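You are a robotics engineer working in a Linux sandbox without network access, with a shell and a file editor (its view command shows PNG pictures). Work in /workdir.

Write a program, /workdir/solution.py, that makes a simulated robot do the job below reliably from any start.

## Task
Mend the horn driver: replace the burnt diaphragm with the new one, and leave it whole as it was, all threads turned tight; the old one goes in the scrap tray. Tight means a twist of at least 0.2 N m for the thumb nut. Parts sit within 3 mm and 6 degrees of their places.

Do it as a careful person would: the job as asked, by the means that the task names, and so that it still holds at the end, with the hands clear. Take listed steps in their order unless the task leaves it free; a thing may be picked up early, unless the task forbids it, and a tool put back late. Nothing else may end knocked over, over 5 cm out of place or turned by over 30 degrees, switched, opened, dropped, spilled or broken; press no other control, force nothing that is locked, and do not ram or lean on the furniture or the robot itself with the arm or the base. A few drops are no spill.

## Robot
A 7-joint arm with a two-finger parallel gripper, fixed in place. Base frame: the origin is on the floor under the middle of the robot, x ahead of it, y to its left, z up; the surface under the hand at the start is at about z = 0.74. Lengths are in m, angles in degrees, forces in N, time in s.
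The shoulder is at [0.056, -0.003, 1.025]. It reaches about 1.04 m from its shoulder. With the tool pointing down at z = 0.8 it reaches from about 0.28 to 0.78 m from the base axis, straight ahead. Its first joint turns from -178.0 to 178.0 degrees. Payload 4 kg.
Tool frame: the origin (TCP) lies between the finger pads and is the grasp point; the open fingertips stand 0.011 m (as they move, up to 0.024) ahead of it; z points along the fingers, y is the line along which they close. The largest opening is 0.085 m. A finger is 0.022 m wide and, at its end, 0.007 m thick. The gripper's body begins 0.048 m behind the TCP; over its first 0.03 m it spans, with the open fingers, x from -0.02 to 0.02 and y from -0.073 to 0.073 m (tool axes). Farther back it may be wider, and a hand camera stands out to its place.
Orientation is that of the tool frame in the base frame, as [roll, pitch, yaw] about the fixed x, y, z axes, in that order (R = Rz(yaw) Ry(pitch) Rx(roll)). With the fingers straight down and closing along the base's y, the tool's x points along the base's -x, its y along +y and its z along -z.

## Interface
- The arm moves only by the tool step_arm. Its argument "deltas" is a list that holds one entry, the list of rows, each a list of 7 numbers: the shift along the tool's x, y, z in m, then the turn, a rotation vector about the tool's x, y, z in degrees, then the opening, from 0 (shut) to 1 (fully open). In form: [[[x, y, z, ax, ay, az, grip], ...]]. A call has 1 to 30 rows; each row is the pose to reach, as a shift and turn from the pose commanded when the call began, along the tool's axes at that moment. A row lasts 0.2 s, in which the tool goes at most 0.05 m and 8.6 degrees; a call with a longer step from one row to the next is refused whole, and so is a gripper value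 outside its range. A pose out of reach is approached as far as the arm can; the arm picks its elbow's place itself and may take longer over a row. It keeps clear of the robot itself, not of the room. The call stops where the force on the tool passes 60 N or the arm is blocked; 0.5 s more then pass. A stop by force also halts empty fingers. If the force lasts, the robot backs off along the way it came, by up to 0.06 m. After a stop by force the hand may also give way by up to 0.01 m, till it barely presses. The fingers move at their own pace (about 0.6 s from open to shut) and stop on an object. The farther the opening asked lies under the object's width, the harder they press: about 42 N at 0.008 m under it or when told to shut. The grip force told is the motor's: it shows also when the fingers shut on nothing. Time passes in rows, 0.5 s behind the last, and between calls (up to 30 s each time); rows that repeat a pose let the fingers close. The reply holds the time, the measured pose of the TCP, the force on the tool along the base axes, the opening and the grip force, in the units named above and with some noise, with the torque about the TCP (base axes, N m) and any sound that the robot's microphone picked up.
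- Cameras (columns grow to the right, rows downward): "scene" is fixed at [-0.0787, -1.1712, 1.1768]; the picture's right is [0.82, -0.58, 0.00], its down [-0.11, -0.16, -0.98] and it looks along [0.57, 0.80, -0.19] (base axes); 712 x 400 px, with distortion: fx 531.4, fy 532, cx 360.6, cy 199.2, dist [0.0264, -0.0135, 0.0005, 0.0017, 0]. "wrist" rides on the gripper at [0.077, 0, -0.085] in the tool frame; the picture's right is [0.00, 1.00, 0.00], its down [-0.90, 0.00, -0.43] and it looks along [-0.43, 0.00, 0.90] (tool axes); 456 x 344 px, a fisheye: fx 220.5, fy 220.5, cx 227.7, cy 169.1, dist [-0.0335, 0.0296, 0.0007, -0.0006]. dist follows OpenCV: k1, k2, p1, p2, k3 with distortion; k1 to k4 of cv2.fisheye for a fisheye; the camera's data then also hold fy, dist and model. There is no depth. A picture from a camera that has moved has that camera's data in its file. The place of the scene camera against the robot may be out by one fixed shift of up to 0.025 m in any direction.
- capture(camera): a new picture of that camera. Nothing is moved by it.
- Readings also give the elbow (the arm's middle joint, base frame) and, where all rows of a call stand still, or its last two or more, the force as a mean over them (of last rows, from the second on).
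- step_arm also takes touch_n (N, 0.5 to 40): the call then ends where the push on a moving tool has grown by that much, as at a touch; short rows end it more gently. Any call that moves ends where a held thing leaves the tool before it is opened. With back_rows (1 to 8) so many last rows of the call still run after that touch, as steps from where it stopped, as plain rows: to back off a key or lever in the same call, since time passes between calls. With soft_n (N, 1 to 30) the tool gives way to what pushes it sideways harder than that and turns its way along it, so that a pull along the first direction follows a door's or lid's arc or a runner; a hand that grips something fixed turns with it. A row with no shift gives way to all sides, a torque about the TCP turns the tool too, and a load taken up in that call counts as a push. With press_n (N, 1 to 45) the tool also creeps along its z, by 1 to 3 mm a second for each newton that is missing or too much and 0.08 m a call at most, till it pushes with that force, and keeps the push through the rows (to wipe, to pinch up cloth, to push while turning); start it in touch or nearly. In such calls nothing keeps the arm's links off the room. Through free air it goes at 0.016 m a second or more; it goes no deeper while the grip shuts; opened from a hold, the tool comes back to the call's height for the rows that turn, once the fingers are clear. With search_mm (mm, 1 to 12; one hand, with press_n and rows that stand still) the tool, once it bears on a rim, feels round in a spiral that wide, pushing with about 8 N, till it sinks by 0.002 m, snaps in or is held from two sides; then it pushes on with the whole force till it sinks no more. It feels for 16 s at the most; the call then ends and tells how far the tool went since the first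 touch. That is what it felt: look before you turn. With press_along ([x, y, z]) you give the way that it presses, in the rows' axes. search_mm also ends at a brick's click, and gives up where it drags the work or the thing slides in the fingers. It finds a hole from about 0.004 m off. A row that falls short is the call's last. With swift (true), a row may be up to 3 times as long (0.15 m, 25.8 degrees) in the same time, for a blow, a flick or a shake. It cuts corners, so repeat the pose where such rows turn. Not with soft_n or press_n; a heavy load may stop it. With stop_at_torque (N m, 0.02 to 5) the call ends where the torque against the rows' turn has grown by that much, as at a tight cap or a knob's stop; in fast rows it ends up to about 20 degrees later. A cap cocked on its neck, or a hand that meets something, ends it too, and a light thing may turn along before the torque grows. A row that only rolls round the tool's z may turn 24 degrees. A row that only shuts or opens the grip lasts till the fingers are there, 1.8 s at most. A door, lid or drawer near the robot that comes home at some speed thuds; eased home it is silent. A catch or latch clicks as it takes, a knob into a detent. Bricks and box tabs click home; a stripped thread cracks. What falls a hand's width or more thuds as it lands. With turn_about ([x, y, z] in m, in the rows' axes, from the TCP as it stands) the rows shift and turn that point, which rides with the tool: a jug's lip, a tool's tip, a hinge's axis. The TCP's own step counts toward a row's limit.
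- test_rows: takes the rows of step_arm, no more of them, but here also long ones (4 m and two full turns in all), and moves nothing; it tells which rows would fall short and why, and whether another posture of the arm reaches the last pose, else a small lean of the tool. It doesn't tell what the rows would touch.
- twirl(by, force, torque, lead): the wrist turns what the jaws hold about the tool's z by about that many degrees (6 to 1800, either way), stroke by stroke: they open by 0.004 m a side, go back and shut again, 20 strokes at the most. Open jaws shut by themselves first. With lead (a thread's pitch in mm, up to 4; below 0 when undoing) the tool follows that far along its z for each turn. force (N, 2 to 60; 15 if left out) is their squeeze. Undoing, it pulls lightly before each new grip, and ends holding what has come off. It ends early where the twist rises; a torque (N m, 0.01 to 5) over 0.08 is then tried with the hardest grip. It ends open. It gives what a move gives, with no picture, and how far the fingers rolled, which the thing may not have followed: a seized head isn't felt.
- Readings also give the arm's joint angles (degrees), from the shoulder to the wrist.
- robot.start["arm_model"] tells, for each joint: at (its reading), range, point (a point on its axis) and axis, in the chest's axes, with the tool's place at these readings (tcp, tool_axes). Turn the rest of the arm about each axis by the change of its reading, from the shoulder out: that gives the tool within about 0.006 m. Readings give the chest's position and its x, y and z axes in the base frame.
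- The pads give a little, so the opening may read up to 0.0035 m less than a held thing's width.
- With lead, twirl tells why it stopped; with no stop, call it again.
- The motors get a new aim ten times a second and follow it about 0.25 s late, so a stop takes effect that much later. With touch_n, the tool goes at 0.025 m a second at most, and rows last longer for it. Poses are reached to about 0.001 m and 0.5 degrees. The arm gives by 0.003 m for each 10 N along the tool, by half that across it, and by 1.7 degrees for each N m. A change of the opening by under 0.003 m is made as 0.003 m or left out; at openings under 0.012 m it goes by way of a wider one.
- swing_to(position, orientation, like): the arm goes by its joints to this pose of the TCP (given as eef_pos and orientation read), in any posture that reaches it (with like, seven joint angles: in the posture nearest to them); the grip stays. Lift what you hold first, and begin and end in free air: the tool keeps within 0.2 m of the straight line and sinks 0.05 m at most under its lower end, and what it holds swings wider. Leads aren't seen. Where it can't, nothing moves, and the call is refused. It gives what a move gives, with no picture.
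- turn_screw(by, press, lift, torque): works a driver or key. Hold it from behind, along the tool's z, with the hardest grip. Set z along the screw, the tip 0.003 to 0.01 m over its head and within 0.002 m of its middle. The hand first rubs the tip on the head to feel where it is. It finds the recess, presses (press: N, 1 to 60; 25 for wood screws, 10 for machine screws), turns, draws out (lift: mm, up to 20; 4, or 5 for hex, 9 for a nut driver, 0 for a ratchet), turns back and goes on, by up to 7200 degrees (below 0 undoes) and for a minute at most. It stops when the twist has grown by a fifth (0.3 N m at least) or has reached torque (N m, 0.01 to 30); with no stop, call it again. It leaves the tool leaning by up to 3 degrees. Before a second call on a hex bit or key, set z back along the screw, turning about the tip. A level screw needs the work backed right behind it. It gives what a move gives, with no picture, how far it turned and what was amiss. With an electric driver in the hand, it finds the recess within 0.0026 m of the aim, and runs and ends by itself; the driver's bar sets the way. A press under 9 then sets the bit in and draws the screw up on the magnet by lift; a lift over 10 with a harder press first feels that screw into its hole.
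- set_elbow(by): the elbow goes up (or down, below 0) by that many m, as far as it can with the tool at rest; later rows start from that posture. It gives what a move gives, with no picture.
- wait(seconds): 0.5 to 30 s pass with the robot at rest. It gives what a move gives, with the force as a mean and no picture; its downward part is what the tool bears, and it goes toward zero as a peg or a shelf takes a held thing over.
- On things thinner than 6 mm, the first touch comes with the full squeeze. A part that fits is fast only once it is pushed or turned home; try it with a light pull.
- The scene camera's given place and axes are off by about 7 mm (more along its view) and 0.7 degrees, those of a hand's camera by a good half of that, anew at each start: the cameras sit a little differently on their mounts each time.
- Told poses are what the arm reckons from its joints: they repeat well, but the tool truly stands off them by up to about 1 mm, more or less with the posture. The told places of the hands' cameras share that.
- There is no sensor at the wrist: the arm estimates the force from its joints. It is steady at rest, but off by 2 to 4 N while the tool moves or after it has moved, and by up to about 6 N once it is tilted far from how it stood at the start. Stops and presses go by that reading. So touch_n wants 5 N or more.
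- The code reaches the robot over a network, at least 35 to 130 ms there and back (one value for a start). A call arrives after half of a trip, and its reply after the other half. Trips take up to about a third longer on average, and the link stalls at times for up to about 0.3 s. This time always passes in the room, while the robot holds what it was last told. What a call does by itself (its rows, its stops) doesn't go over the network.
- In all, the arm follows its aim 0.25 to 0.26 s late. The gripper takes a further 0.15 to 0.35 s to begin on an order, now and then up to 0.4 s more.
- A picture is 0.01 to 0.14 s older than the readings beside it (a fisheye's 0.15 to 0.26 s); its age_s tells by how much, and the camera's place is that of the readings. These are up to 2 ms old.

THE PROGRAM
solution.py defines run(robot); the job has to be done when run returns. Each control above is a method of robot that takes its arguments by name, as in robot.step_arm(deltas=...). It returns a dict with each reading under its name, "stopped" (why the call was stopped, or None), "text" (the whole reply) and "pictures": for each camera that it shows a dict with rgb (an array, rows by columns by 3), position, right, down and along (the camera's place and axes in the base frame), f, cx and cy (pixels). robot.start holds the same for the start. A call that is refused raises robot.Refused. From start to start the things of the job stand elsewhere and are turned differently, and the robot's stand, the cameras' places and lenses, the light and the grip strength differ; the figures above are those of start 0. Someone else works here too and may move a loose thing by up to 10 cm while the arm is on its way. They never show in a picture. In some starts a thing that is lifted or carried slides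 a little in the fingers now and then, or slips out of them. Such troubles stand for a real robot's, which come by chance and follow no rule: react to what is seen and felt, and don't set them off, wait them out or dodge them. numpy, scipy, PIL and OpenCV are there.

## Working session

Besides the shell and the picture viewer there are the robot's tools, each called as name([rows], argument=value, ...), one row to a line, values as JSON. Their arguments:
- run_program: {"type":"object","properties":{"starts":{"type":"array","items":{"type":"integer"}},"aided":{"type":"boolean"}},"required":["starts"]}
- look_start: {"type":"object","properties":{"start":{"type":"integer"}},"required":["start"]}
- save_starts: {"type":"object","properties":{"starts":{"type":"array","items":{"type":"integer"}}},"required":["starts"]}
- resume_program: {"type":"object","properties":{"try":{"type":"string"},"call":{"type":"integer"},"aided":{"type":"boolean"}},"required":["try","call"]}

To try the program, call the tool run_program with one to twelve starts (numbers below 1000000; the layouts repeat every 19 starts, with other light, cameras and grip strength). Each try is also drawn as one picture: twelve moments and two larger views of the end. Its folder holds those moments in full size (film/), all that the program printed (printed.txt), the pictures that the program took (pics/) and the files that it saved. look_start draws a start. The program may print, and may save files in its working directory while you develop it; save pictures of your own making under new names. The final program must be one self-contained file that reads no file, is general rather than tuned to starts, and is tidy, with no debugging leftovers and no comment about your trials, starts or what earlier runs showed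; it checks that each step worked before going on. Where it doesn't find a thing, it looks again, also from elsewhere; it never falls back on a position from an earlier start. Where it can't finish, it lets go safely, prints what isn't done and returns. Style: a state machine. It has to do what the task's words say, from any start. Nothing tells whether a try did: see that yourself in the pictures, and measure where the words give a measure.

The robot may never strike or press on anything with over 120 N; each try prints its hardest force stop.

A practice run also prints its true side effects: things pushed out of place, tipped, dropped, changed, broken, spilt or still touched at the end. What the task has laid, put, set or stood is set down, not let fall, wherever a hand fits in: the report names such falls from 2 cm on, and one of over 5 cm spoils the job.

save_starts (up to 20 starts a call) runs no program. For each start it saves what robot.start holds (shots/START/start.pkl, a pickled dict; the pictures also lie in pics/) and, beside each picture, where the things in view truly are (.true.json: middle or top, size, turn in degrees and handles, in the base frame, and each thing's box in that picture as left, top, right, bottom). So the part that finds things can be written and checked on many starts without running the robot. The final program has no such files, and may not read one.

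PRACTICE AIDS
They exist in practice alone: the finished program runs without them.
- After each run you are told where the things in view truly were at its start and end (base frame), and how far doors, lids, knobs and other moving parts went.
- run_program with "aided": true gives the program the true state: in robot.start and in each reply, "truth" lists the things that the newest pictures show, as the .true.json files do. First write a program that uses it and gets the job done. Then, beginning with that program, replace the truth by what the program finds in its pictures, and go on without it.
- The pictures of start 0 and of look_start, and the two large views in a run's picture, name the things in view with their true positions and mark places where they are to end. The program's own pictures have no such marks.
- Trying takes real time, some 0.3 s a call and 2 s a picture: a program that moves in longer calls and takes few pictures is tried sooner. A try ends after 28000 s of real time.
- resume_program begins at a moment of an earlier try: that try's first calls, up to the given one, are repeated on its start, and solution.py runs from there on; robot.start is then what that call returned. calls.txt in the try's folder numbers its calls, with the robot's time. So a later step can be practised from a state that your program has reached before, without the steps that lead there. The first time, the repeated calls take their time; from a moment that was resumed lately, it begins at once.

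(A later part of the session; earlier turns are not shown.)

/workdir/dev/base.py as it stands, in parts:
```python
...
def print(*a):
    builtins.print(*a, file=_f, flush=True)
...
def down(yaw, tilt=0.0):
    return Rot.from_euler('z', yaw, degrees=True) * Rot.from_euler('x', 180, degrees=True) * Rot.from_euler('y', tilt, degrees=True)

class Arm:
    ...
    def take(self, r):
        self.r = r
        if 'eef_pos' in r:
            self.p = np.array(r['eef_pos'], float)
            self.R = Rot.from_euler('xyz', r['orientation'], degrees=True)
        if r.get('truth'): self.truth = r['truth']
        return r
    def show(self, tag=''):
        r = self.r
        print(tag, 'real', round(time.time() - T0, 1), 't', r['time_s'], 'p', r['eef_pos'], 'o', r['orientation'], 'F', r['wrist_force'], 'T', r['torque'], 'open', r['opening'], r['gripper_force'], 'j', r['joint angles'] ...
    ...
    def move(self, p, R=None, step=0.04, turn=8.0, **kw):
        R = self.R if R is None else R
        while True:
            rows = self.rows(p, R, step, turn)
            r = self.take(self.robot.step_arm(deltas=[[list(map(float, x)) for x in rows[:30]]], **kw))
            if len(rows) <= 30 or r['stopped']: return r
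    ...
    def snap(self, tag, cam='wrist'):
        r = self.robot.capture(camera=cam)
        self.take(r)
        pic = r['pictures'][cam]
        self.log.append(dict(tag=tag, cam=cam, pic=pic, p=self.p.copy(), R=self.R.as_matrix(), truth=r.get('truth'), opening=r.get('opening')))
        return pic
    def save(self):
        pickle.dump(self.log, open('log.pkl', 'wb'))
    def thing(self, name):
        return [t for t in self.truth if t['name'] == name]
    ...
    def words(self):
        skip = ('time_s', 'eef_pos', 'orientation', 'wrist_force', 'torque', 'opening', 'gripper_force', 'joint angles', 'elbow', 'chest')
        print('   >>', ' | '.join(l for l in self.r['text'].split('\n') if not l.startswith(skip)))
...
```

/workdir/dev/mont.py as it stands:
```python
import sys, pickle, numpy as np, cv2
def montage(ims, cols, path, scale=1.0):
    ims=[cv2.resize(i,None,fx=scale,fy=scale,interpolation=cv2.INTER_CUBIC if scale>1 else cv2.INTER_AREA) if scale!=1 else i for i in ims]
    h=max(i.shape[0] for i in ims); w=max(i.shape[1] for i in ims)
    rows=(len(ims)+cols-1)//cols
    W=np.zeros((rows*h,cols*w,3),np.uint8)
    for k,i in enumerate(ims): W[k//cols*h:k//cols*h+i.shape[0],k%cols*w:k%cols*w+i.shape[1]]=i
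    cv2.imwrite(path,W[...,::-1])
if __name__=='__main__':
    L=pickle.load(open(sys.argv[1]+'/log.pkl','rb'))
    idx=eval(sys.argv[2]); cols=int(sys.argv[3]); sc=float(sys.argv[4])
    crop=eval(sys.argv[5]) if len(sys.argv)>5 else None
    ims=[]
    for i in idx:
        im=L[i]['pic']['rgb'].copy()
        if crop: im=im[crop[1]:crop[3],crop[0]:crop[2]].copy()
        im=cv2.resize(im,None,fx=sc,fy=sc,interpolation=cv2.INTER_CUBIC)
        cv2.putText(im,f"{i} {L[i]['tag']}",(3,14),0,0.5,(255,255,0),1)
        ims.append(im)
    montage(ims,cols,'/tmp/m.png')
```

```bash
cd /workdir; d=$(ls -d runs/* | tail -1); echo $d; cat $d/out.txt | cut -c1-430 | sed 's/ j \[[^]]*\]//'; tail -1 $d/calls.txt
```

```text
runs/011_start1
loaded [0.23, 0.13, 0.17, 0.1, 0.07] yaw -10.3 24.0 0.026
time_s: 1122.6
eef_pos: [0.6332, -0.0398, 0.8792]
orientation: [179.8, -0.2, -10.3]
wrist_force: [-1.2, -0.1, 1.6]
mean force: [-1.49, 0.01, 1.75]
torque: [0.0, -0.54, 0.17]
opening: 0.026
gripper_force: 24.1
joint angles: [18.6, 49.6, 46.0, 73.5, -35.2, 70.9, 17.8]
elbow: [0.369, 0.0962, 1.2939]
chest position: [-0.0002, 0.0001, 1.0248]
chest axes: [[1.0, 0.0, 0.0], [0.0, 1.0, 0.0], [0.0, 0.0, 1.0]]
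open [0.14, 0.13, 0.13, 0.14, 0.12] yaw -10.3 0.1 0.0336
open moved [0.06, 0.09, 0.1, 0.09, 0.08] yaw 119.7 0.0 0.0336
twirl real 538.7 t 1144.4 p [0.6335, -0.0403, 0.8789] o [179.9, 0.1, 115.7] F [-0.6, 0.7, 0.5] T [0.08, -0.05, 0.0] open 0.0376 0.1 STOP the twist at the wrist rose to the torque asked for
   >> mean force: [-0.59, 0.75, 0.4] | fingers rolled: 1.0 | strokes: 2 | stopped: the twist at the wrist rose to the torque asked for
    nut -137.0 [0.845, 0.873] mag -105.0
open [-0.13, -0.16] yaw 129.8 0.0 0.0336
hard [-0.28, -0.13] yaw 129.7 39.6 0.0256
step [0.07, -0.08] yaw 124.1 40.0 0.0256
    nut -137.0 [0.844, 0.873] mag -105.0
step [0.02, -0.14] yaw 118.0 39.7 0.0248
    nut -137.0 [0.844, 0.873] mag -105.0
step [0.24, 0.09] yaw 112.2 39.6 0.0248
    nut -138.0 [0.845, 0.873] mag -105.0
step [0.41, 0.22] yaw 106.5 40.0 0.0248
    nut -142.0 [0.844, 0.873] mag -105.0
step [0.24, 0.06] yaw 100.4 39.9 0.0252
    nut -145.0 [0.845, 0.873] mag -105.0
step [0.15, 0.01] yaw 94.4 40.0 0.0256
    nut -146.0 [0.845, 0.873] mag -105.0
step [0.05, -0.11] yaw 88.2 39.8 0.026
    nut -146.0 [0.845, 0.873] mag -105.0
step [0.13, -0.08] yaw 81.9 39.8 0.0256
    nut -146.0 [0.844, 0.873] mag -105.0
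step [-0.01, -0.1] yaw 76.0 40.1 0.0252
    nut -146.0 [0.844, 0.873] mag -105.0
step [0.32, 0.17] yaw 70.3 39.5 0.0244
    nut -146.0 [0.844, 0.873] mag -105.0
long [0.05, -0.16] yaw 10.0 39.6 0.0256
    nut -148.0 [0.845, 0.873] mag -105.0
open [-0.04, -0.02] yaw 9.9 0.0 0.0343
    nut -147.0 [0.844, 0.873] mag -105.0
hard [0.05, -0.09] yaw 9.9 40.0 0.0256
undo [0.02] yaw 15.4 39.4 0.0256
    nut -147.0 [0.844, 0.873] mag -105.0
undo [-0.08] yaw 21.6 39.8 0.0256
    nut -147.0 [0.844, 0.873] mag -105.0
undo [0.03] yaw 27.8 39.6 0.0252
    nut -147.0 [0.844, 0.873] mag -105.0
undo [-0.09] yaw 33.6 40.1 0.0244
    nut -147.0 [0.844, 0.873] mag -105.0
undo [-0.23] yaw 39.1 40.0 0.0248
    nut -144.0 [0.844, 0.873] mag -105.0
undo [-0.16] yaw 45.3 39.3 0.0248
    nut -138.0 [0.845, 0.873] mag -105.0
undo [-0.2] yaw 51.5 40.3 0.0248
    nut -132.0 [0.845, 0.873] mag -105.0
undo [-0.3] yaw 57.5 39.3 0.0248
    nut -125.0 [0.845, 0.873] mag -105.0
497 1180.7 s capture
```

```bash
cd /workdir; cat > dev/e9.py <<'EOF'
def run(robot):
    a = Arm(robot)
    def lean(yaw, t, az=0):
        ax = Rot.from_euler('z', az, degrees=True).apply([0, -1, 0])
        return Rot.from_rotvec(np.radians(t) * ax) * down(yaw)
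    a.show('start')
    try:
        a.take(robot.swing_to(position=[0.43, 0.03, 1.10], orientation=lean(0, 25).as_euler('xyz', degrees=True).tolist(), like=[0, 0, 0, 95, 0, 60, 0]))
    except robot.Refused as e:
        print('refused', e); return
    a.show('swung'); a.words()
    a.snap('survey'); print('TRUTH', a.truth)
    a.snap('scene', 'scene')
    c = np.array(a.thing('driver magnet')[0]['centre']); th = a.thing('driver magnet')[0]['yaw'] + 90
    nd = np.array(a.thing('new diaphragm')[0]['centre'])
    az = np.degrees(np.arctan2(c[1], c[0] - 0.06))
    y0 = min([(th + 180 + 120 * k + 180) % 360 - 180 for k in range(3)], key=lambda y: abs(y - az))
    a.move([c[0] - 0.06, c[1], 1.0], lean(az, 10, az), turn=8.5); a.show('mid'); a.snap('mid')
    for y, z in [(y0, 0.93), (y0 + 90, 0.93), (y0, 0.905), (y0 - 90, 0.93)]:
        a.move([c[0], c[1], z], down(y), turn=8.5); a.show('cal'); a.snap('cal')
    a.grip = 0.0
    a.move([c[0], c[1], 0.897], down(y0), turn=8.5); a.snap('closed')
    a.move([c[0], c[1], 0.880], down(y0), step=0.001, touch_n=6); a.show('touch')
    a.grip = 0.9
    a.move([c[0], c[1], 0.93], down(y0))
    a.move([nd[0], nd[1], 0.93], down(0)); a.snap('nd high')
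    a.move([nd[0], nd[1], 0.82], down(0)); a.snap('nd')
    a.move([nd[0], nd[1], 0.82], down(-90), turn=8.5); a.snap('nd')
    a.move([nd[0], nd[1], 0.9], down(-90))
    a.move([0.60, -0.25, 0.9], down(-90)); a.snap('tray')
    a.snap('scene', 'scene')
    a.save()
EOF
cat dev/base.py dev/e9.py > solution.py
```

```text
(no output)
```

run_program(starts=[0,3,4,5,6,8,10,13,14,16,17,18], aided=true)

```text
start 0: the program ran to its end; ended at 35 s after 27 calls; force stops 0; side effects: none; picture: runs/012_start0/film.png
truly, at the start (base frame, m): driver magnet middle [0.607, 0.003, 0.803], turned -118.0 degrees; new diaphragm middle [0.53, -0.19, 0.76], turned -107.0 degrees; cork gasket middle [0.607, 0.003, 0.817], turned -118.0 degrees; clamp ring middle [0.607, 0.003, 0.829], turned -118.0 degrees; back cover middle [0.621, -0.004, 0.851], turned -118.0 degrees; thumb nut middle [0.66, -0.025, 0.859], turned -118.0 degrees; thumb nut middle [0.605, 0.063, 0.859], turned -118.0 degrees; thumb nut middle [0.556, -0.029, 0.859], turned -118.0 degrees; burnt diaphragm middle [0.607, 0.003, 0.816], turned -118.0 degrees; scrap tray top [0.715, -0.33, 0.752], turned -90.0 degrees
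truly, at the end (base frame, m): driver magnet middle [0.607, 0.003, 0.803], turned -118.0 degrees; new diaphragm middle [0.53, -0.19, 0.76], turned -107.0 degrees; cork gasket middle [0.607, 0.003, 0.817], turned -118.0 degrees; clamp ring middle [0.607, 0.003, 0.829], turned -118.0 degrees; back cover middle [0.621, -0.004, 0.851], turned -118.0 degrees; thumb nut middle [0.66, -0.025, 0.859], turned -118.0 degrees; thumb nut middle [0.605, 0.063, 0.859], turned -118.0 degrees; thumb nut middle [0.556, -0.029, 0.859], turned -118.0 degrees; burnt diaphragm middle [0.607, 0.003, 0.816], turned -118.0 degrees; scrap tray top [0.715, -0.33, 0.752], turned -90.0 degrees; scrap tray middle [0.715, -0.33, 0.76], turned -90.0 degrees; grey bench mat middle [0.665, -0.01, 0.744], turned -90.0 degrees; folded teal t-shirt middle [0.669, -0.437, 0.631], turned -89.0 degrees; driver leaflet middle [0.93, -0.33, 0.873], turned -90.0 degrees; folded teal t-shirt middle [0.666, -0.434, 0.61], turned -91.0 degrees; cream stacking mat middle [0.669, -0.435, 0.596], turned -90.0 degrees

start 3: the program ran to its end; ended at 37 s after 27 calls; force stops 0; side effects: none; picture: runs/012_start3/film.png
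truly, at the start (base frame, m): driver magnet middle [0.671, 0.122, 0.803], turned -99.0 degrees; new diaphragm middle [0.561, -0.117, 0.76], turned -130.0 degrees; cork gasket middle [0.671, 0.122, 0.817], turned -99.0 degrees; clamp ring middle [0.671, 0.122, 0.829], turned -99.0 degrees; back cover middle [0.686, 0.12, 0.851], turned -99.0 degrees; thumb nut middle [0.73, 0.112, 0.859], turned -99.0 degrees; thumb nut middle [0.65, 0.178, 0.859], turned -99.0 degrees; thumb nut middle [0.633, 0.075, 0.859], turned -99.0 degrees; burnt diaphragm middle [0.671, 0.122, 0.816], turned -99.0 degrees; scrap tray top [0.665, -0.28, 0.752], turned -90.0 degrees
truly, at the end (base frame, m): driver magnet middle [0.671, 0.122, 0.803], turned -99.0 degrees; new diaphragm middle [0.561, -0.117, 0.76], turned -130.0 degrees; cork gasket middle [0.671, 0.122, 0.817], turned -99.0 degrees; clamp ring middle [0.671, 0.122, 0.829], turned -99.0 degrees; back cover middle [0.686, 0.12, 0.851], turned -99.0 degrees; thumb nut middle [0.73, 0.112, 0.859], turned -99.0 degrees; thumb nut middle [0.65, 0.178, 0.859], turned -99.0 degrees; thumb nut middle [0.633, 0.075, 0.859], turned -99.0 degrees; burnt diaphragm middle [0.671, 0.122, 0.816], turned -99.0 degrees; scrap tray top [0.665, -0.28, 0.752], turned -90.0 degrees; scrap tray middle [0.665, -0.28, 0.76], turned -90.0 degrees; driver leaflet middle [0.885, -0.26, 0.873], turned -89.0 degrees; grey bench mat middle [0.615, 0.04, 0.744], turned -90.0 degrees; blue lid middle [0.86, -0.377, 0.612], turned -90.0 degrees

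start 4: the program ran to its end; ended at 38 s after 27 calls; force stops 0; side effects: none; picture: runs/012_start4/film.png
truly, at the start (base frame, m): driver magnet middle [0.666, 0.19, 0.803], turned -145.0 degrees; new diaphragm middle [0.559, -0.099, 0.76], turned 132.0 degrees; cork gasket middle [0.666, 0.19, 0.817], turned -145.0 degrees; clamp ring middle [0.666, 0.19, 0.829], turned -145.0 degrees; back cover middle [0.675, 0.177, 0.851], turned -145.0 degrees; thumb nut middle [0.701, 0.141, 0.859], turned -145.0 degrees; thumb nut middle [0.691, 0.244, 0.859], turned -145.0 degrees; thumb nut middle [0.606, 0.184, 0.859], turned -145.0 degrees; burnt diaphragm middle [0.666, 0.19, 0.816], turned -145.0 degrees; scrap tray top [0.752, -0.27, 0.752], turned -90.0 degrees
truly, at the end (base frame, m): driver magnet middle [0.666, 0.19, 0.803], turned -145.0 degrees; new diaphragm middle [0.559, -0.099, 0.76], turned 132.0 degrees; cork gasket middle [0.666, 0.19, 0.817], turned -145.0 degrees; clamp ring middle [0.666, 0.19, 0.829], turned -145.0 degrees; back cover middle [0.675, 0.177, 0.851], turned -145.0 degrees; thumb nut middle [0.691, 0.244, 0.859], turned -145.0 degrees; thumb nut middle [0.606, 0.184, 0.859], turned -145.0 degrees; burnt diaphragm middle [0.666, 0.19, 0.816], turned -145.0 degrees; scrap tray top [0.752, -0.27, 0.752], turned -90.0 degrees; scrap tray middle [0.752, -0.27, 0.76], turned -90.0 degrees; folded teal t-shirt middle [0.719, -0.387, 0.631], turned -89.0 degrees; folded teal t-shirt middle [0.716, -0.384, 0.61], turned -91.0 degrees; cream stacking mat middle [0.719, -0.385, 0.596], turned -90.0 degrees; grey bench mat middle [0.701, 0.05, 0.744], turned -90.0 degrees; driver leaflet middle [0.98, -0.28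, 0.873], turned -90.0 degrees

start 5: the program ran to its end; ended at 37 s after 27 calls; force stops 0; side effects: none; picture: runs/012_start5/film.png
truly, at the start (base frame, m): driver magnet middle [0.646, 0.035, 0.803], turned -61.0 degrees; new diaphragm middle [0.462, -0.146, 0.76], turned 156.0 degrees; cork gasket middle [0.646, 0.035, 0.817], turned -61.0 degrees; clamp ring middle [0.646, 0.035, 0.829], turned -61.0 degrees; back cover middle [0.659, 0.042, 0.851], turned -61.0 degrees; thumb nut middle [0.698, 0.064, 0.859], turned -61.0 degrees; thumb nut middle [0.594, 0.066, 0.859], turned -61.0 degrees; thumb nut middle [0.644, -0.025, 0.859], turned -61.0 degrees; burnt diaphragm middle [0.646, 0.035, 0.816], turned -61.0 degrees; scrap tray top [0.665, -0.28, 0.752], turned -90.0 degrees; grey bench mat middle [0.615, 0.04, 0.744], turned -90.0 degrees
truly, at the end (base frame, m): driver magnet middle [0.646, 0.035, 0.803], turned -61.0 degrees; new diaphragm middle [0.462, -0.146, 0.76], turned 156.0 degrees; cork gasket middle [0.646, 0.035, 0.817], turned -61.0 degrees; clamp ring middle [0.646, 0.035, 0.829], turned -61.0 degrees; back cover middle [0.659, 0.042, 0.851], turned -61.0 degrees; thumb nut middle [0.698, 0.064, 0.859], turned -61.0 degrees; thumb nut middle [0.594, 0.066, 0.859], turned -61.0 degrees; thumb nut middle [0.644, -0.025, 0.859], turned -61.0 degrees; burnt diaphragm middle [0.646, 0.035, 0.816], turned -61.0 degrees; scrap tray top [0.665, -0.28, 0.752], turned -90.0 degrees; scrap tray middle [0.665, -0.28, 0.76], turned -90.0 degrees; driver leaflet middle [0.88, -0.28, 0.873], turned -90.0 degrees; grey bench mat middle [0.615, 0.04, 0.744], turned -90.0 degrees

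start 6: the program ran to its end; ended at 38 s after 27 calls; force stops 0; side effects: none; picture: runs/012_start6/film.png
truly, at the start (base frame, m): driver magnet middle [0.635, 0.072, 0.803], turned -105.0 degrees; new diaphragm middle [0.448, -0.112, 0.759], turned -132.0 degrees; cork gasket middle [0.635, 0.072, 0.817], turned -105.0 degrees; clamp ring middle [0.635, 0.072, 0.829], turned -105.0 degrees; back cover middle [0.65, 0.068, 0.851], turned -105.0 degrees; thumb nut middle [0.693, 0.056, 0.859], turned -105.0 degrees; thumb nut middle [0.62, 0.13, 0.859], turned -105.0 degrees; thumb nut middle [0.593, 0.029, 0.859], turned -105.0 degrees; burnt diaphragm middle [0.635, 0.072, 0.816], turned -105.0 degrees; scrap tray top [0.665, -0.28, 0.752], turned -90.0 degrees; scrap tray middle [0.665, -0.28, 0.76], turned -90.0 degrees
truly, at the end (base frame, m): driver magnet middle [0.635, 0.072, 0.803], turned -105.0 degrees; new diaphragm middle [0.448, -0.112, 0.759], turned -132.0 degrees; cork gasket middle [0.635, 0.072, 0.817], turned -105.0 degrees; clamp ring middle [0.635, 0.072, 0.829], turned -105.0 degrees; back cover middle [0.65, 0.068, 0.851], turned -105.0 degrees; thumb nut middle [0.62, 0.13, 0.859], turned -105.0 degrees; thumb nut middle [0.593, 0.029, 0.859], turned -105.0 degrees; burnt diaphragm middle [0.635, 0.072, 0.816], turned -105.0 degrees; scrap tray top [0.665, -0.28, 0.752], turned -90.0 degrees; scrap tray middle [0.665, -0.28, 0.76], turned -90.0 degrees; driver leaflet middle [0.88, -0.28, 0.873], turned -90.0 degrees; grey bench mat middle [0.615, 0.04, 0.744], turned -90.0 degrees; blue lid middle [0.86, -0.377, 0.612], turned -90.0 degrees

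start 8: the program ran to its end; ended at 38 s after 27 calls; force stops 0; side effects: none; picture: runs/012_start8/film.png
truly, at the start (base frame, m): driver magnet middle [0.5, 0.239, 0.803], turned -49.0 degrees; new diaphragm middle [0.461, -0.006, 0.76], turned -10.0 degrees; cork gasket middle [0.5, 0.239, 0.817], turned -49.0 degrees; clamp ring middle [0.5, 0.239, 0.829], turned -49.0 degrees; back cover middle [0.511, 0.249, 0.851], turned -49.0 degrees; thumb nut middle [0.545, 0.278, 0.859], turned -49.0 degrees; thumb nut middle [0.443, 0.259, 0.859], turned -49.0 degrees; thumb nut middle [0.511, 0.18, 0.859], turned -49.0 degrees; burnt diaphragm middle [0.5, 0.239, 0.816], turned -49.0 degrees; scrap tray top [0.651, -0.171, 0.752], turned -87.0 degrees; scrap tray middle [0.651, -0.171, 0.76], turned -87.0 degrees
truly, at the end (base frame, m): driver magnet middle [0.5, 0.239, 0.803], turned -49.0 degrees; new diaphragm middle [0.461, -0.006, 0.76], turned -10.0 degrees; cork gasket middle [0.5, 0.239, 0.817], turned -49.0 degrees; clamp ring middle [0.5, 0.239, 0.829], turned -49.0 degrees; back cover middle [0.511, 0.249, 0.851], turned -49.0 degrees; thumb nut middle [0.545, 0.278, 0.859], turned -49.0 degrees; thumb nut middle [0.443, 0.259, 0.859], turned -49.0 degrees; thumb nut middle [0.511, 0.18, 0.859], turned -49.0 degrees; burnt diaphragm middle [0.5, 0.239, 0.816], turned -49.0 degrees; scrap tray top [0.651, -0.171, 0.752], turned -87.0 degrees; scrap tray middle [0.651, -0.171, 0.76], turned -87.0 degrees; driver leaflet middle [0.88, -0.18, 0.873], turned -90.0 degrees; grey bench mat middle [0.582, 0.146, 0.744], turned -87.0 degrees

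start 10: the program ran to its end; ended at 41 s after 27 calls; force stops 0; side effects: none; picture: runs/012_start10/film.png
truly, at the start (base frame, m): driver magnet middle [0.581, 0.256, 0.803], turned -135.0 degrees; new diaphragm middle [0.454, -0.025, 0.76], turned 42.0 degrees; cork gasket middle [0.581, 0.256, 0.817], turned -135.0 degrees; clamp ring middle [0.581, 0.256, 0.829], turned -135.0 degrees; back cover middle [0.591, 0.245, 0.851], turned -135.0 degrees; thumb nut middle [0.623, 0.213, 0.859], turned -135.0 degrees; thumb nut middle [0.596, 0.314, 0.859], turned -135.0 degrees; thumb nut middle [0.523, 0.24, 0.859], turned -135.0 degrees; burnt diaphragm middle [0.581, 0.256, 0.816], turned -135.0 degrees; scrap tray top [0.641, -0.165, 0.752], turned -89.0 degrees; scrap tray middle [0.641, -0.165, 0.76], turned -89.0 degrees; grey bench mat middle [0.585, 0.154, 0.744], turned -89.0 degrees
truly, at the end (base frame, m): driver magnet middle [0.581, 0.256, 0.803], turned -135.0 degrees; new diaphragm middle [0.454, -0.025, 0.76], turned 42.0 degrees; cork gasket middle [0.581, 0.256, 0.817], turned -135.0 degrees; clamp ring middle [0.581, 0.256, 0.829], turned -135.0 degrees; back cover middle [0.591, 0.245, 0.851], turned -135.0 degrees; thumb nut middle [0.623, 0.213, 0.859], turned -135.0 degrees; thumb nut middle [0.596, 0.314, 0.859], turned -135.0 degrees; thumb nut middle [0.523, 0.24, 0.859], turned -135.0 degrees; burnt diaphragm middle [0.581, 0.256, 0.816], turned -135.0 degrees; scrap tray top [0.641, -0.165, 0.752], turned -89.0 degrees; scrap tray middle [0.641, -0.165, 0.76], turned -89.0 degrees; driver leaflet middle [0.881, -0.188, 0.873], turned -90.0 degrees; blue lid middle [0.86, -0.277, 0.612], turned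 -90.0 degrees; grey bench mat middle [0.585, 0.154, 0.744], turned -89.0 degrees

start 13: the program ran to its end; ended at 35 s after 27 calls; force stops 0; side effects: none; picture: runs/012_start13/film.png
truly, at the start (base frame, m): driver magnet middle [0.576, 0.196, 0.803], turned -44.0 degrees; new diaphragm middle [0.557, -0.043, 0.76], turned -38.0 degrees; cork gasket middle [0.576, 0.196, 0.817], turned -44.0 degrees; clamp ring middle [0.576, 0.196, 0.829], turned -44.0 degrees; back cover middle [0.587, 0.207, 0.851], turned -44.0 degrees; thumb nut middle [0.618, 0.239, 0.859], turned -44.0 degrees; thumb nut middle [0.518, 0.211, 0.859], turned -44.0 degrees; thumb nut middle [0.593, 0.138, 0.859], turned -44.0 degrees; burnt diaphragm middle [0.576, 0.196, 0.816], turned -44.0 degrees; scrap tray top [0.665, -0.18, 0.752], turned -90.0 degrees
truly, at the end (base frame, m): driver magnet middle [0.576, 0.196, 0.803], turned -44.0 degrees; new diaphragm middle [0.557, -0.043, 0.76], turned -38.0 degrees; cork gasket middle [0.576, 0.196, 0.817], turned -44.0 degrees; clamp ring middle [0.576, 0.196, 0.829], turned -44.0 degrees; back cover middle [0.587, 0.207, 0.851], turned -44.0 degrees; thumb nut middle [0.618, 0.239, 0.859], turned -44.0 degrees; thumb nut middle [0.518, 0.211, 0.859], turned -44.0 degrees; thumb nut middle [0.593, 0.138, 0.859], turned -44.0 degrees; burnt diaphragm middle [0.576, 0.196, 0.816], turned -44.0 degrees; scrap tray top [0.665, -0.18, 0.752], turned -90.0 degrees; scrap tray middle [0.665, -0.18, 0.76], turned -90.0 degrees; driver leaflet middle [0.88, -0.18, 0.873], turned -90.0 degrees; grey bench mat middle [0.615, 0.14, 0.744], turned -90.0 degrees

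start 14: the program ran to its end; ended at 37 s after 27 calls; force stops 0; side effects: none; picture: runs/012_start14/film.png
truly, at the start (base frame, m): driver magnet middle [0.713, 0.003, 0.803], turned -110.0 degrees; new diaphragm middle [0.573, -0.154, 0.76], turned 131.0 degrees; cork gasket middle [0.713, 0.003, 0.817], turned -110.0 degrees; clamp ring middle [0.713, 0.003, 0.829], turned -110.0 degrees; back cover middle [0.727, -0.002, 0.851], turned -110.0 degrees; thumb nut middle [0.769, -0.017, 0.859], turned -110.0 degrees; thumb nut middle [0.702, 0.062, 0.859], turned -110.0 degrees; thumb nut middle [0.667, -0.035, 0.859], turned -110.0 degrees; burnt diaphragm middle [0.713, 0.003, 0.816], turned -110.0 degrees; scrap tray top [0.687, -0.343, 0.752], turned -90.0 degrees
truly, at the end (base frame, m): driver magnet middle [0.713, 0.003, 0.803], turned -110.0 degrees; new diaphragm middle [0.573, -0.154, 0.76], turned 131.0 degrees; cork gasket middle [0.713, 0.003, 0.817], turned -110.0 degrees; clamp ring middle [0.713, 0.003, 0.829], turned -110.0 degrees; back cover middle [0.727, -0.002, 0.851], turned -110.0 degrees; thumb nut middle [0.769, -0.017, 0.859], turned -110.0 degrees; thumb nut middle [0.702, 0.062, 0.859], turned -110.0 degrees; burnt diaphragm middle [0.713, 0.003, 0.816], turned -110.0 degrees; scrap tray top [0.687, -0.343, 0.752], turned -90.0 degrees; scrap tray middle [0.687, -0.343, 0.76], turned -90.0 degrees; grey bench mat middle [0.635, -0.024, 0.744], turned -90.0 degrees; driver leaflet middle [0.937, -0.326, 0.873], turned -91.0 degrees

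start 16: the program ran to its end; ended at 40 s after 27 calls; force stops 0; side effects: none; picture: runs/012_start16/film.png
truly, at the start (base frame, m): driver magnet middle [0.643, 0.09, 0.803], turned -68.0 degrees; new diaphragm middle [0.448, -0.095, 0.759], turned -132.0 degrees; cork gasket middle [0.643, 0.09, 0.817], turned -68.0 degrees; clamp ring middle [0.643, 0.09, 0.829], turned -68.0 degrees; back cover middle [0.657, 0.096, 0.851], turned -68.0 degrees; thumb nut middle [0.699, 0.112, 0.859], turned -68.0 degrees; thumb nut middle [0.596, 0.127, 0.859], turned -68.0 degrees; thumb nut middle [0.635, 0.031, 0.859], turned -68.0 degrees; burnt diaphragm middle [0.643, 0.09, 0.816], turned -68.0 degrees; scrap tray top [0.665, -0.28, 0.752], turned -90.0 degrees; grey bench mat middle [0.615, 0.04, 0.744], turned -90.0 degrees
truly, at the end (base frame, m): driver magnet middle [0.643, 0.09, 0.803], turned -68.0 degrees; new diaphragm middle [0.448, -0.095, 0.759], turned -132.0 degrees; cork gasket middle [0.643, 0.09, 0.817], turned -68.0 degrees; clamp ring middle [0.643, 0.09, 0.829], turned -68.0 degrees; back cover middle [0.657, 0.096, 0.851], turned -68.0 degrees; thumb nut middle [0.699, 0.112, 0.859], turned -68.0 degrees; thumb nut middle [0.596, 0.127, 0.859], turned -68.0 degrees; thumb nut middle [0.635, 0.031, 0.859], turned -68.0 degrees; burnt diaphragm middle [0.643, 0.09, 0.816], turned -68.0 degrees; scrap tray top [0.665, -0.28, 0.752], turned -90.0 degrees; scrap tray middle [0.665, -0.28, 0.76], turned -90.0 degrees; driver leaflet middle [0.884, -0.32, 0.873], turned -89.0 degrees; grey bench mat middle [0.615, 0.04, 0.744], turned -90.0 degrees

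start 17: the program ran to its end; ended at 36 s after 27 calls; force stops 0; side effects: none; picture: runs/012_start17/film.png
truly, at the start (base frame, m): driver magnet middle [0.59, 0.052, 0.803], turned -92.0 degrees; new diaphragm middle [0.5, -0.143, 0.759], turned 80.0 degrees; cork gasket middle [0.59, 0.052, 0.817], turned -92.0 degrees; clamp ring middle [0.59, 0.052, 0.829], turned -92.0 degrees; back cover middle [0.606, 0.051, 0.851], turned -92.0 degrees; thumb nut middle [0.65, 0.05, 0.859], turned -92.0 degrees; thumb nut middle [0.562, 0.105, 0.859], turned -92.0 degrees; thumb nut middle [0.559, 0.001, 0.859], turned -92.0 degrees; burnt diaphragm middle [0.59, 0.052, 0.816], turned -92.0 degrees; scrap tray top [0.715, -0.33, 0.752], turned -90.0 degrees; grey bench mat middle [0.665, -0.01, 0.744], turned -90.0 degrees
truly, at the end (base frame, m): driver magnet middle [0.59, 0.052, 0.803], turned -92.0 degrees; new diaphragm middle [0.5, -0.143, 0.759], turned 80.0 degrees; cork gasket middle [0.59, 0.052, 0.817], turned -92.0 degrees; clamp ring middle [0.59, 0.052, 0.829], turned -92.0 degrees; back cover middle [0.606, 0.051, 0.851], turned -92.0 degrees; thumb nut middle [0.65, 0.05, 0.859], turned -92.0 degrees; thumb nut middle [0.562, 0.105, 0.859], turned -92.0 degrees; thumb nut middle [0.559, 0.001, 0.859], turned -92.0 degrees; burnt diaphragm middle [0.59, 0.052, 0.816], turned -92.0 degrees; scrap tray top [0.715, -0.33, 0.752], turned -90.0 degrees; scrap tray middle [0.715, -0.33, 0.76], turned -90.0 degrees; grey bench mat middle [0.665, -0.01, 0.744], turned -90.0 degrees; driver leaflet middle [0.93, -0.33, 0.873], turned -90.0 degrees

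start 18: the program ran to its end; ended at 39 s after 27 calls; force stops 0; side effects: none; picture: runs/012_start18/film.png
truly, at the start (base frame, m): driver magnet middle [0.622, 0.147, 0.803], turned -129.0 degrees; new diaphragm middle [0.474, -0.125, 0.76], turned 120.0 degrees; cork gasket middle [0.622, 0.147, 0.817], turned -129.0 degrees; clamp ring middle [0.622, 0.147, 0.829], turned -129.0 degrees; back cover middle [0.634, 0.138, 0.851], turned -129.0 degrees; thumb nut middle [0.669, 0.11, 0.859], turned -129.0 degrees; thumb nut middle [0.632, 0.207, 0.859], turned -129.0 degrees; thumb nut middle [0.566, 0.126, 0.859], turned -129.0 degrees; burnt diaphragm middle [0.622, 0.147, 0.816], turned -129.0 degrees; scrap tray top [0.653, -0.255, 0.752], turned -89.0 degrees
truly, at the end (base frame, m): driver magnet middle [0.622, 0.147, 0.803], turned -129.0 degrees; new diaphragm middle [0.474, -0.125, 0.76], turned 120.0 degrees; cork gasket middle [0.622, 0.147, 0.817], turned -129.0 degrees; clamp ring middle [0.622, 0.147, 0.829], turned -129.0 degrees; back cover middle [0.634, 0.138, 0.851], turned -129.0 degrees; thumb nut middle [0.669, 0.11, 0.859], turned -129.0 degrees; thumb nut middle [0.632, 0.207, 0.859], turned -129.0 degrees; thumb nut middle [0.566, 0.126, 0.859], turned -129.0 degrees; burnt diaphragm middle [0.622, 0.147, 0.816], turned -129.0 degrees; scrap tray top [0.653, -0.255, 0.752], turned -89.0 degrees; scrap tray middle [0.653, -0.255, 0.76], turned -89.0 degrees; driver leaflet middle [0.887, -0.26, 0.873], turned -91.0 degrees; grey bench mat middle [0.598, 0.064, 0.744], turned -89.0 degrees
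```

```bash
cd /workdir; for d in runs/012*; do echo $d $(grep -E '^swung|^refused' $d/out.txt | sed 's/ F .* j / j /' | cut -c1-150) $(grep -E '^touch' $d/out.txt | sed 's/ o .*//'); done
```

```text
runs/012_start0 swung real 9.5 t 6.9 p [0.4299, 0.0304, 1.1003] o [-179.7, -25.0, -0.1] j [-9.7, -9.2, -13.2, 109.8, -1.0, 54.2, -3.4] touch real 56.3 t 24.8 p [0.6058, 0.0031, 0.8868]
runs/012_start10 swung real 9.9 t 7.1 p [0.4304, 0.03, 1.0997] o [179.8, -25.2, -0.1] j [-6.3, -9.2, -11.0, 110.0, 0.8, 54.0, -5.4] touch real 59.7 t 28.3 p [0.5808, 0.2561, 0.8866]
runs/012_start13 swung real 9.9 t 6.7 p [0.4299, 0.0297, 1.0996] o [-179.9, -25.0, -0.2] j [-5.3, -9.2, -9.8, 110.0, 0.6, 54.1, -5.2] touch real 71.8 t 25.2 p [0.5757, 0.196, 0.8866]
runs/012_start14 swung real 9.9 t 7.3 p [0.4302, 0.0297, 1.1004] o [179.8, -25.1, 0.0] j [-4.0, -9.2, -8.9, 110.0, 1.1, 54.1, -5.6] touch real 75.1 t 26.7 p [0.7128, 0.003, 0.8864]
runs/012_start16 swung real 10.9 t 8.4 p [0.4298, 0.0302, 1.1003] o [179.8, -24.8, -0.1] j [-9.8, -9.1, -13.8, 109.6, -0.2, 54.5, -4.3] touch real 64.6 t 28.5 p [0.6427, 0.0904, 0.8863]
runs/012_start17 swung real 9.8 t 7.2 p [0.4303, 0.0304, 1.0996] o [-179.9, -25.1, -0.1] j [-7.8, -9.2, -12.0, 109.9, -0.1, 54.1, -4.5] touch real 60.5 t 26.1 p [0.5897, 0.0522, 0.8867]
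runs/012_start18 swung real 12.5 t 8.1 p [0.4303, 0.0295, 1.0998] o [179.9, -24.9, 0.1] j [-4.9, -9.1, -9.6, 109.8, 0.9, 54.3, -5.3] touch real 76.0 t 27.6 p [0.6215, 0.147, 0.8861]
runs/012_start3 swung real 11.6 t 8.0 p [0.4302, 0.0299, 1.0993] o [179.8, -25.0, 0.1] j [-6.2, -9.1, -10.8, 109.9, 0.6, 54.1, -4.9] touch real 60.0 t 27.1 p [0.6704, 0.1219, 0.8867]
runs/012_start4 swung real 11.4 t 8.3 p [0.4297, 0.03, 1.1] o [-179.7, -24.9, -0.1] j [-8.8, -9.2, -12.5, 109.9, -0.6, 54.2, -3.7] touch real 79.5 t 27.3 p [0.6658, 0.1897, 0.8864]
runs/012_start5 swung real 8.6 t 8.5 p [0.4305, 0.0304, 1.1] o [-179.8, -25.1, -0.1] j [-6.3, -9.2, -10.6, 110.0, 0.1, 54.0, -4.7] touch real 66.5 t 27.3 p [0.6453, 0.035, 0.8864]
runs/012_start6 swung real 9.1 t 7.8 p [0.4298, 0.0304, 1.1] o [-179.8, -24.9, 0.1] j [-3.9, -9.1, -8.7, 109.9, 0.6, 54.3, -5.0] touch real 67.7 t 27.9 p [0.6345, 0.0724, 0.8865]
runs/012_start8 swung real 8.3 t 7.8 p [0.4301, 0.0299, 1.0998] o [179.7, -25.1, 0.1] j [-5.5, -9.2, -10.3, 110.0, 0.9, 54.0, -5.3] touch real 58.0 t 27.5 p [0.4997, 0.2393, 0.8864]
```

```bash
cd /workdir; cat > /tmp/v.py <<'EOF'
import sys; sys.path.insert(0,'dev')
from mont import *
ims=[]
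for s in [0,4,5,8,10,16]:
    L=pickle.load(open(f'runs/012_start{s}/log.pkl','rb'))
    ims+= [L[0]['pic']['rgb'][60:344], L[3]['pic']['rgb'][20:304], L[9]['pic']['rgb'][20:304]]
montage(ims,3,'/tmp/m.png',1.0)
L=pickle.load(open(f'runs/012_start5/log.pkl','rb'))
print([l['tag'] for l in L])
EOF
python3 /tmp/v.py
```

```text
['survey', 'scene', 'mid', 'cal', 'cal', 'cal', 'cal', 'closed', 'nd high', 'nd', 'nd', 'tray', 'scene']
```

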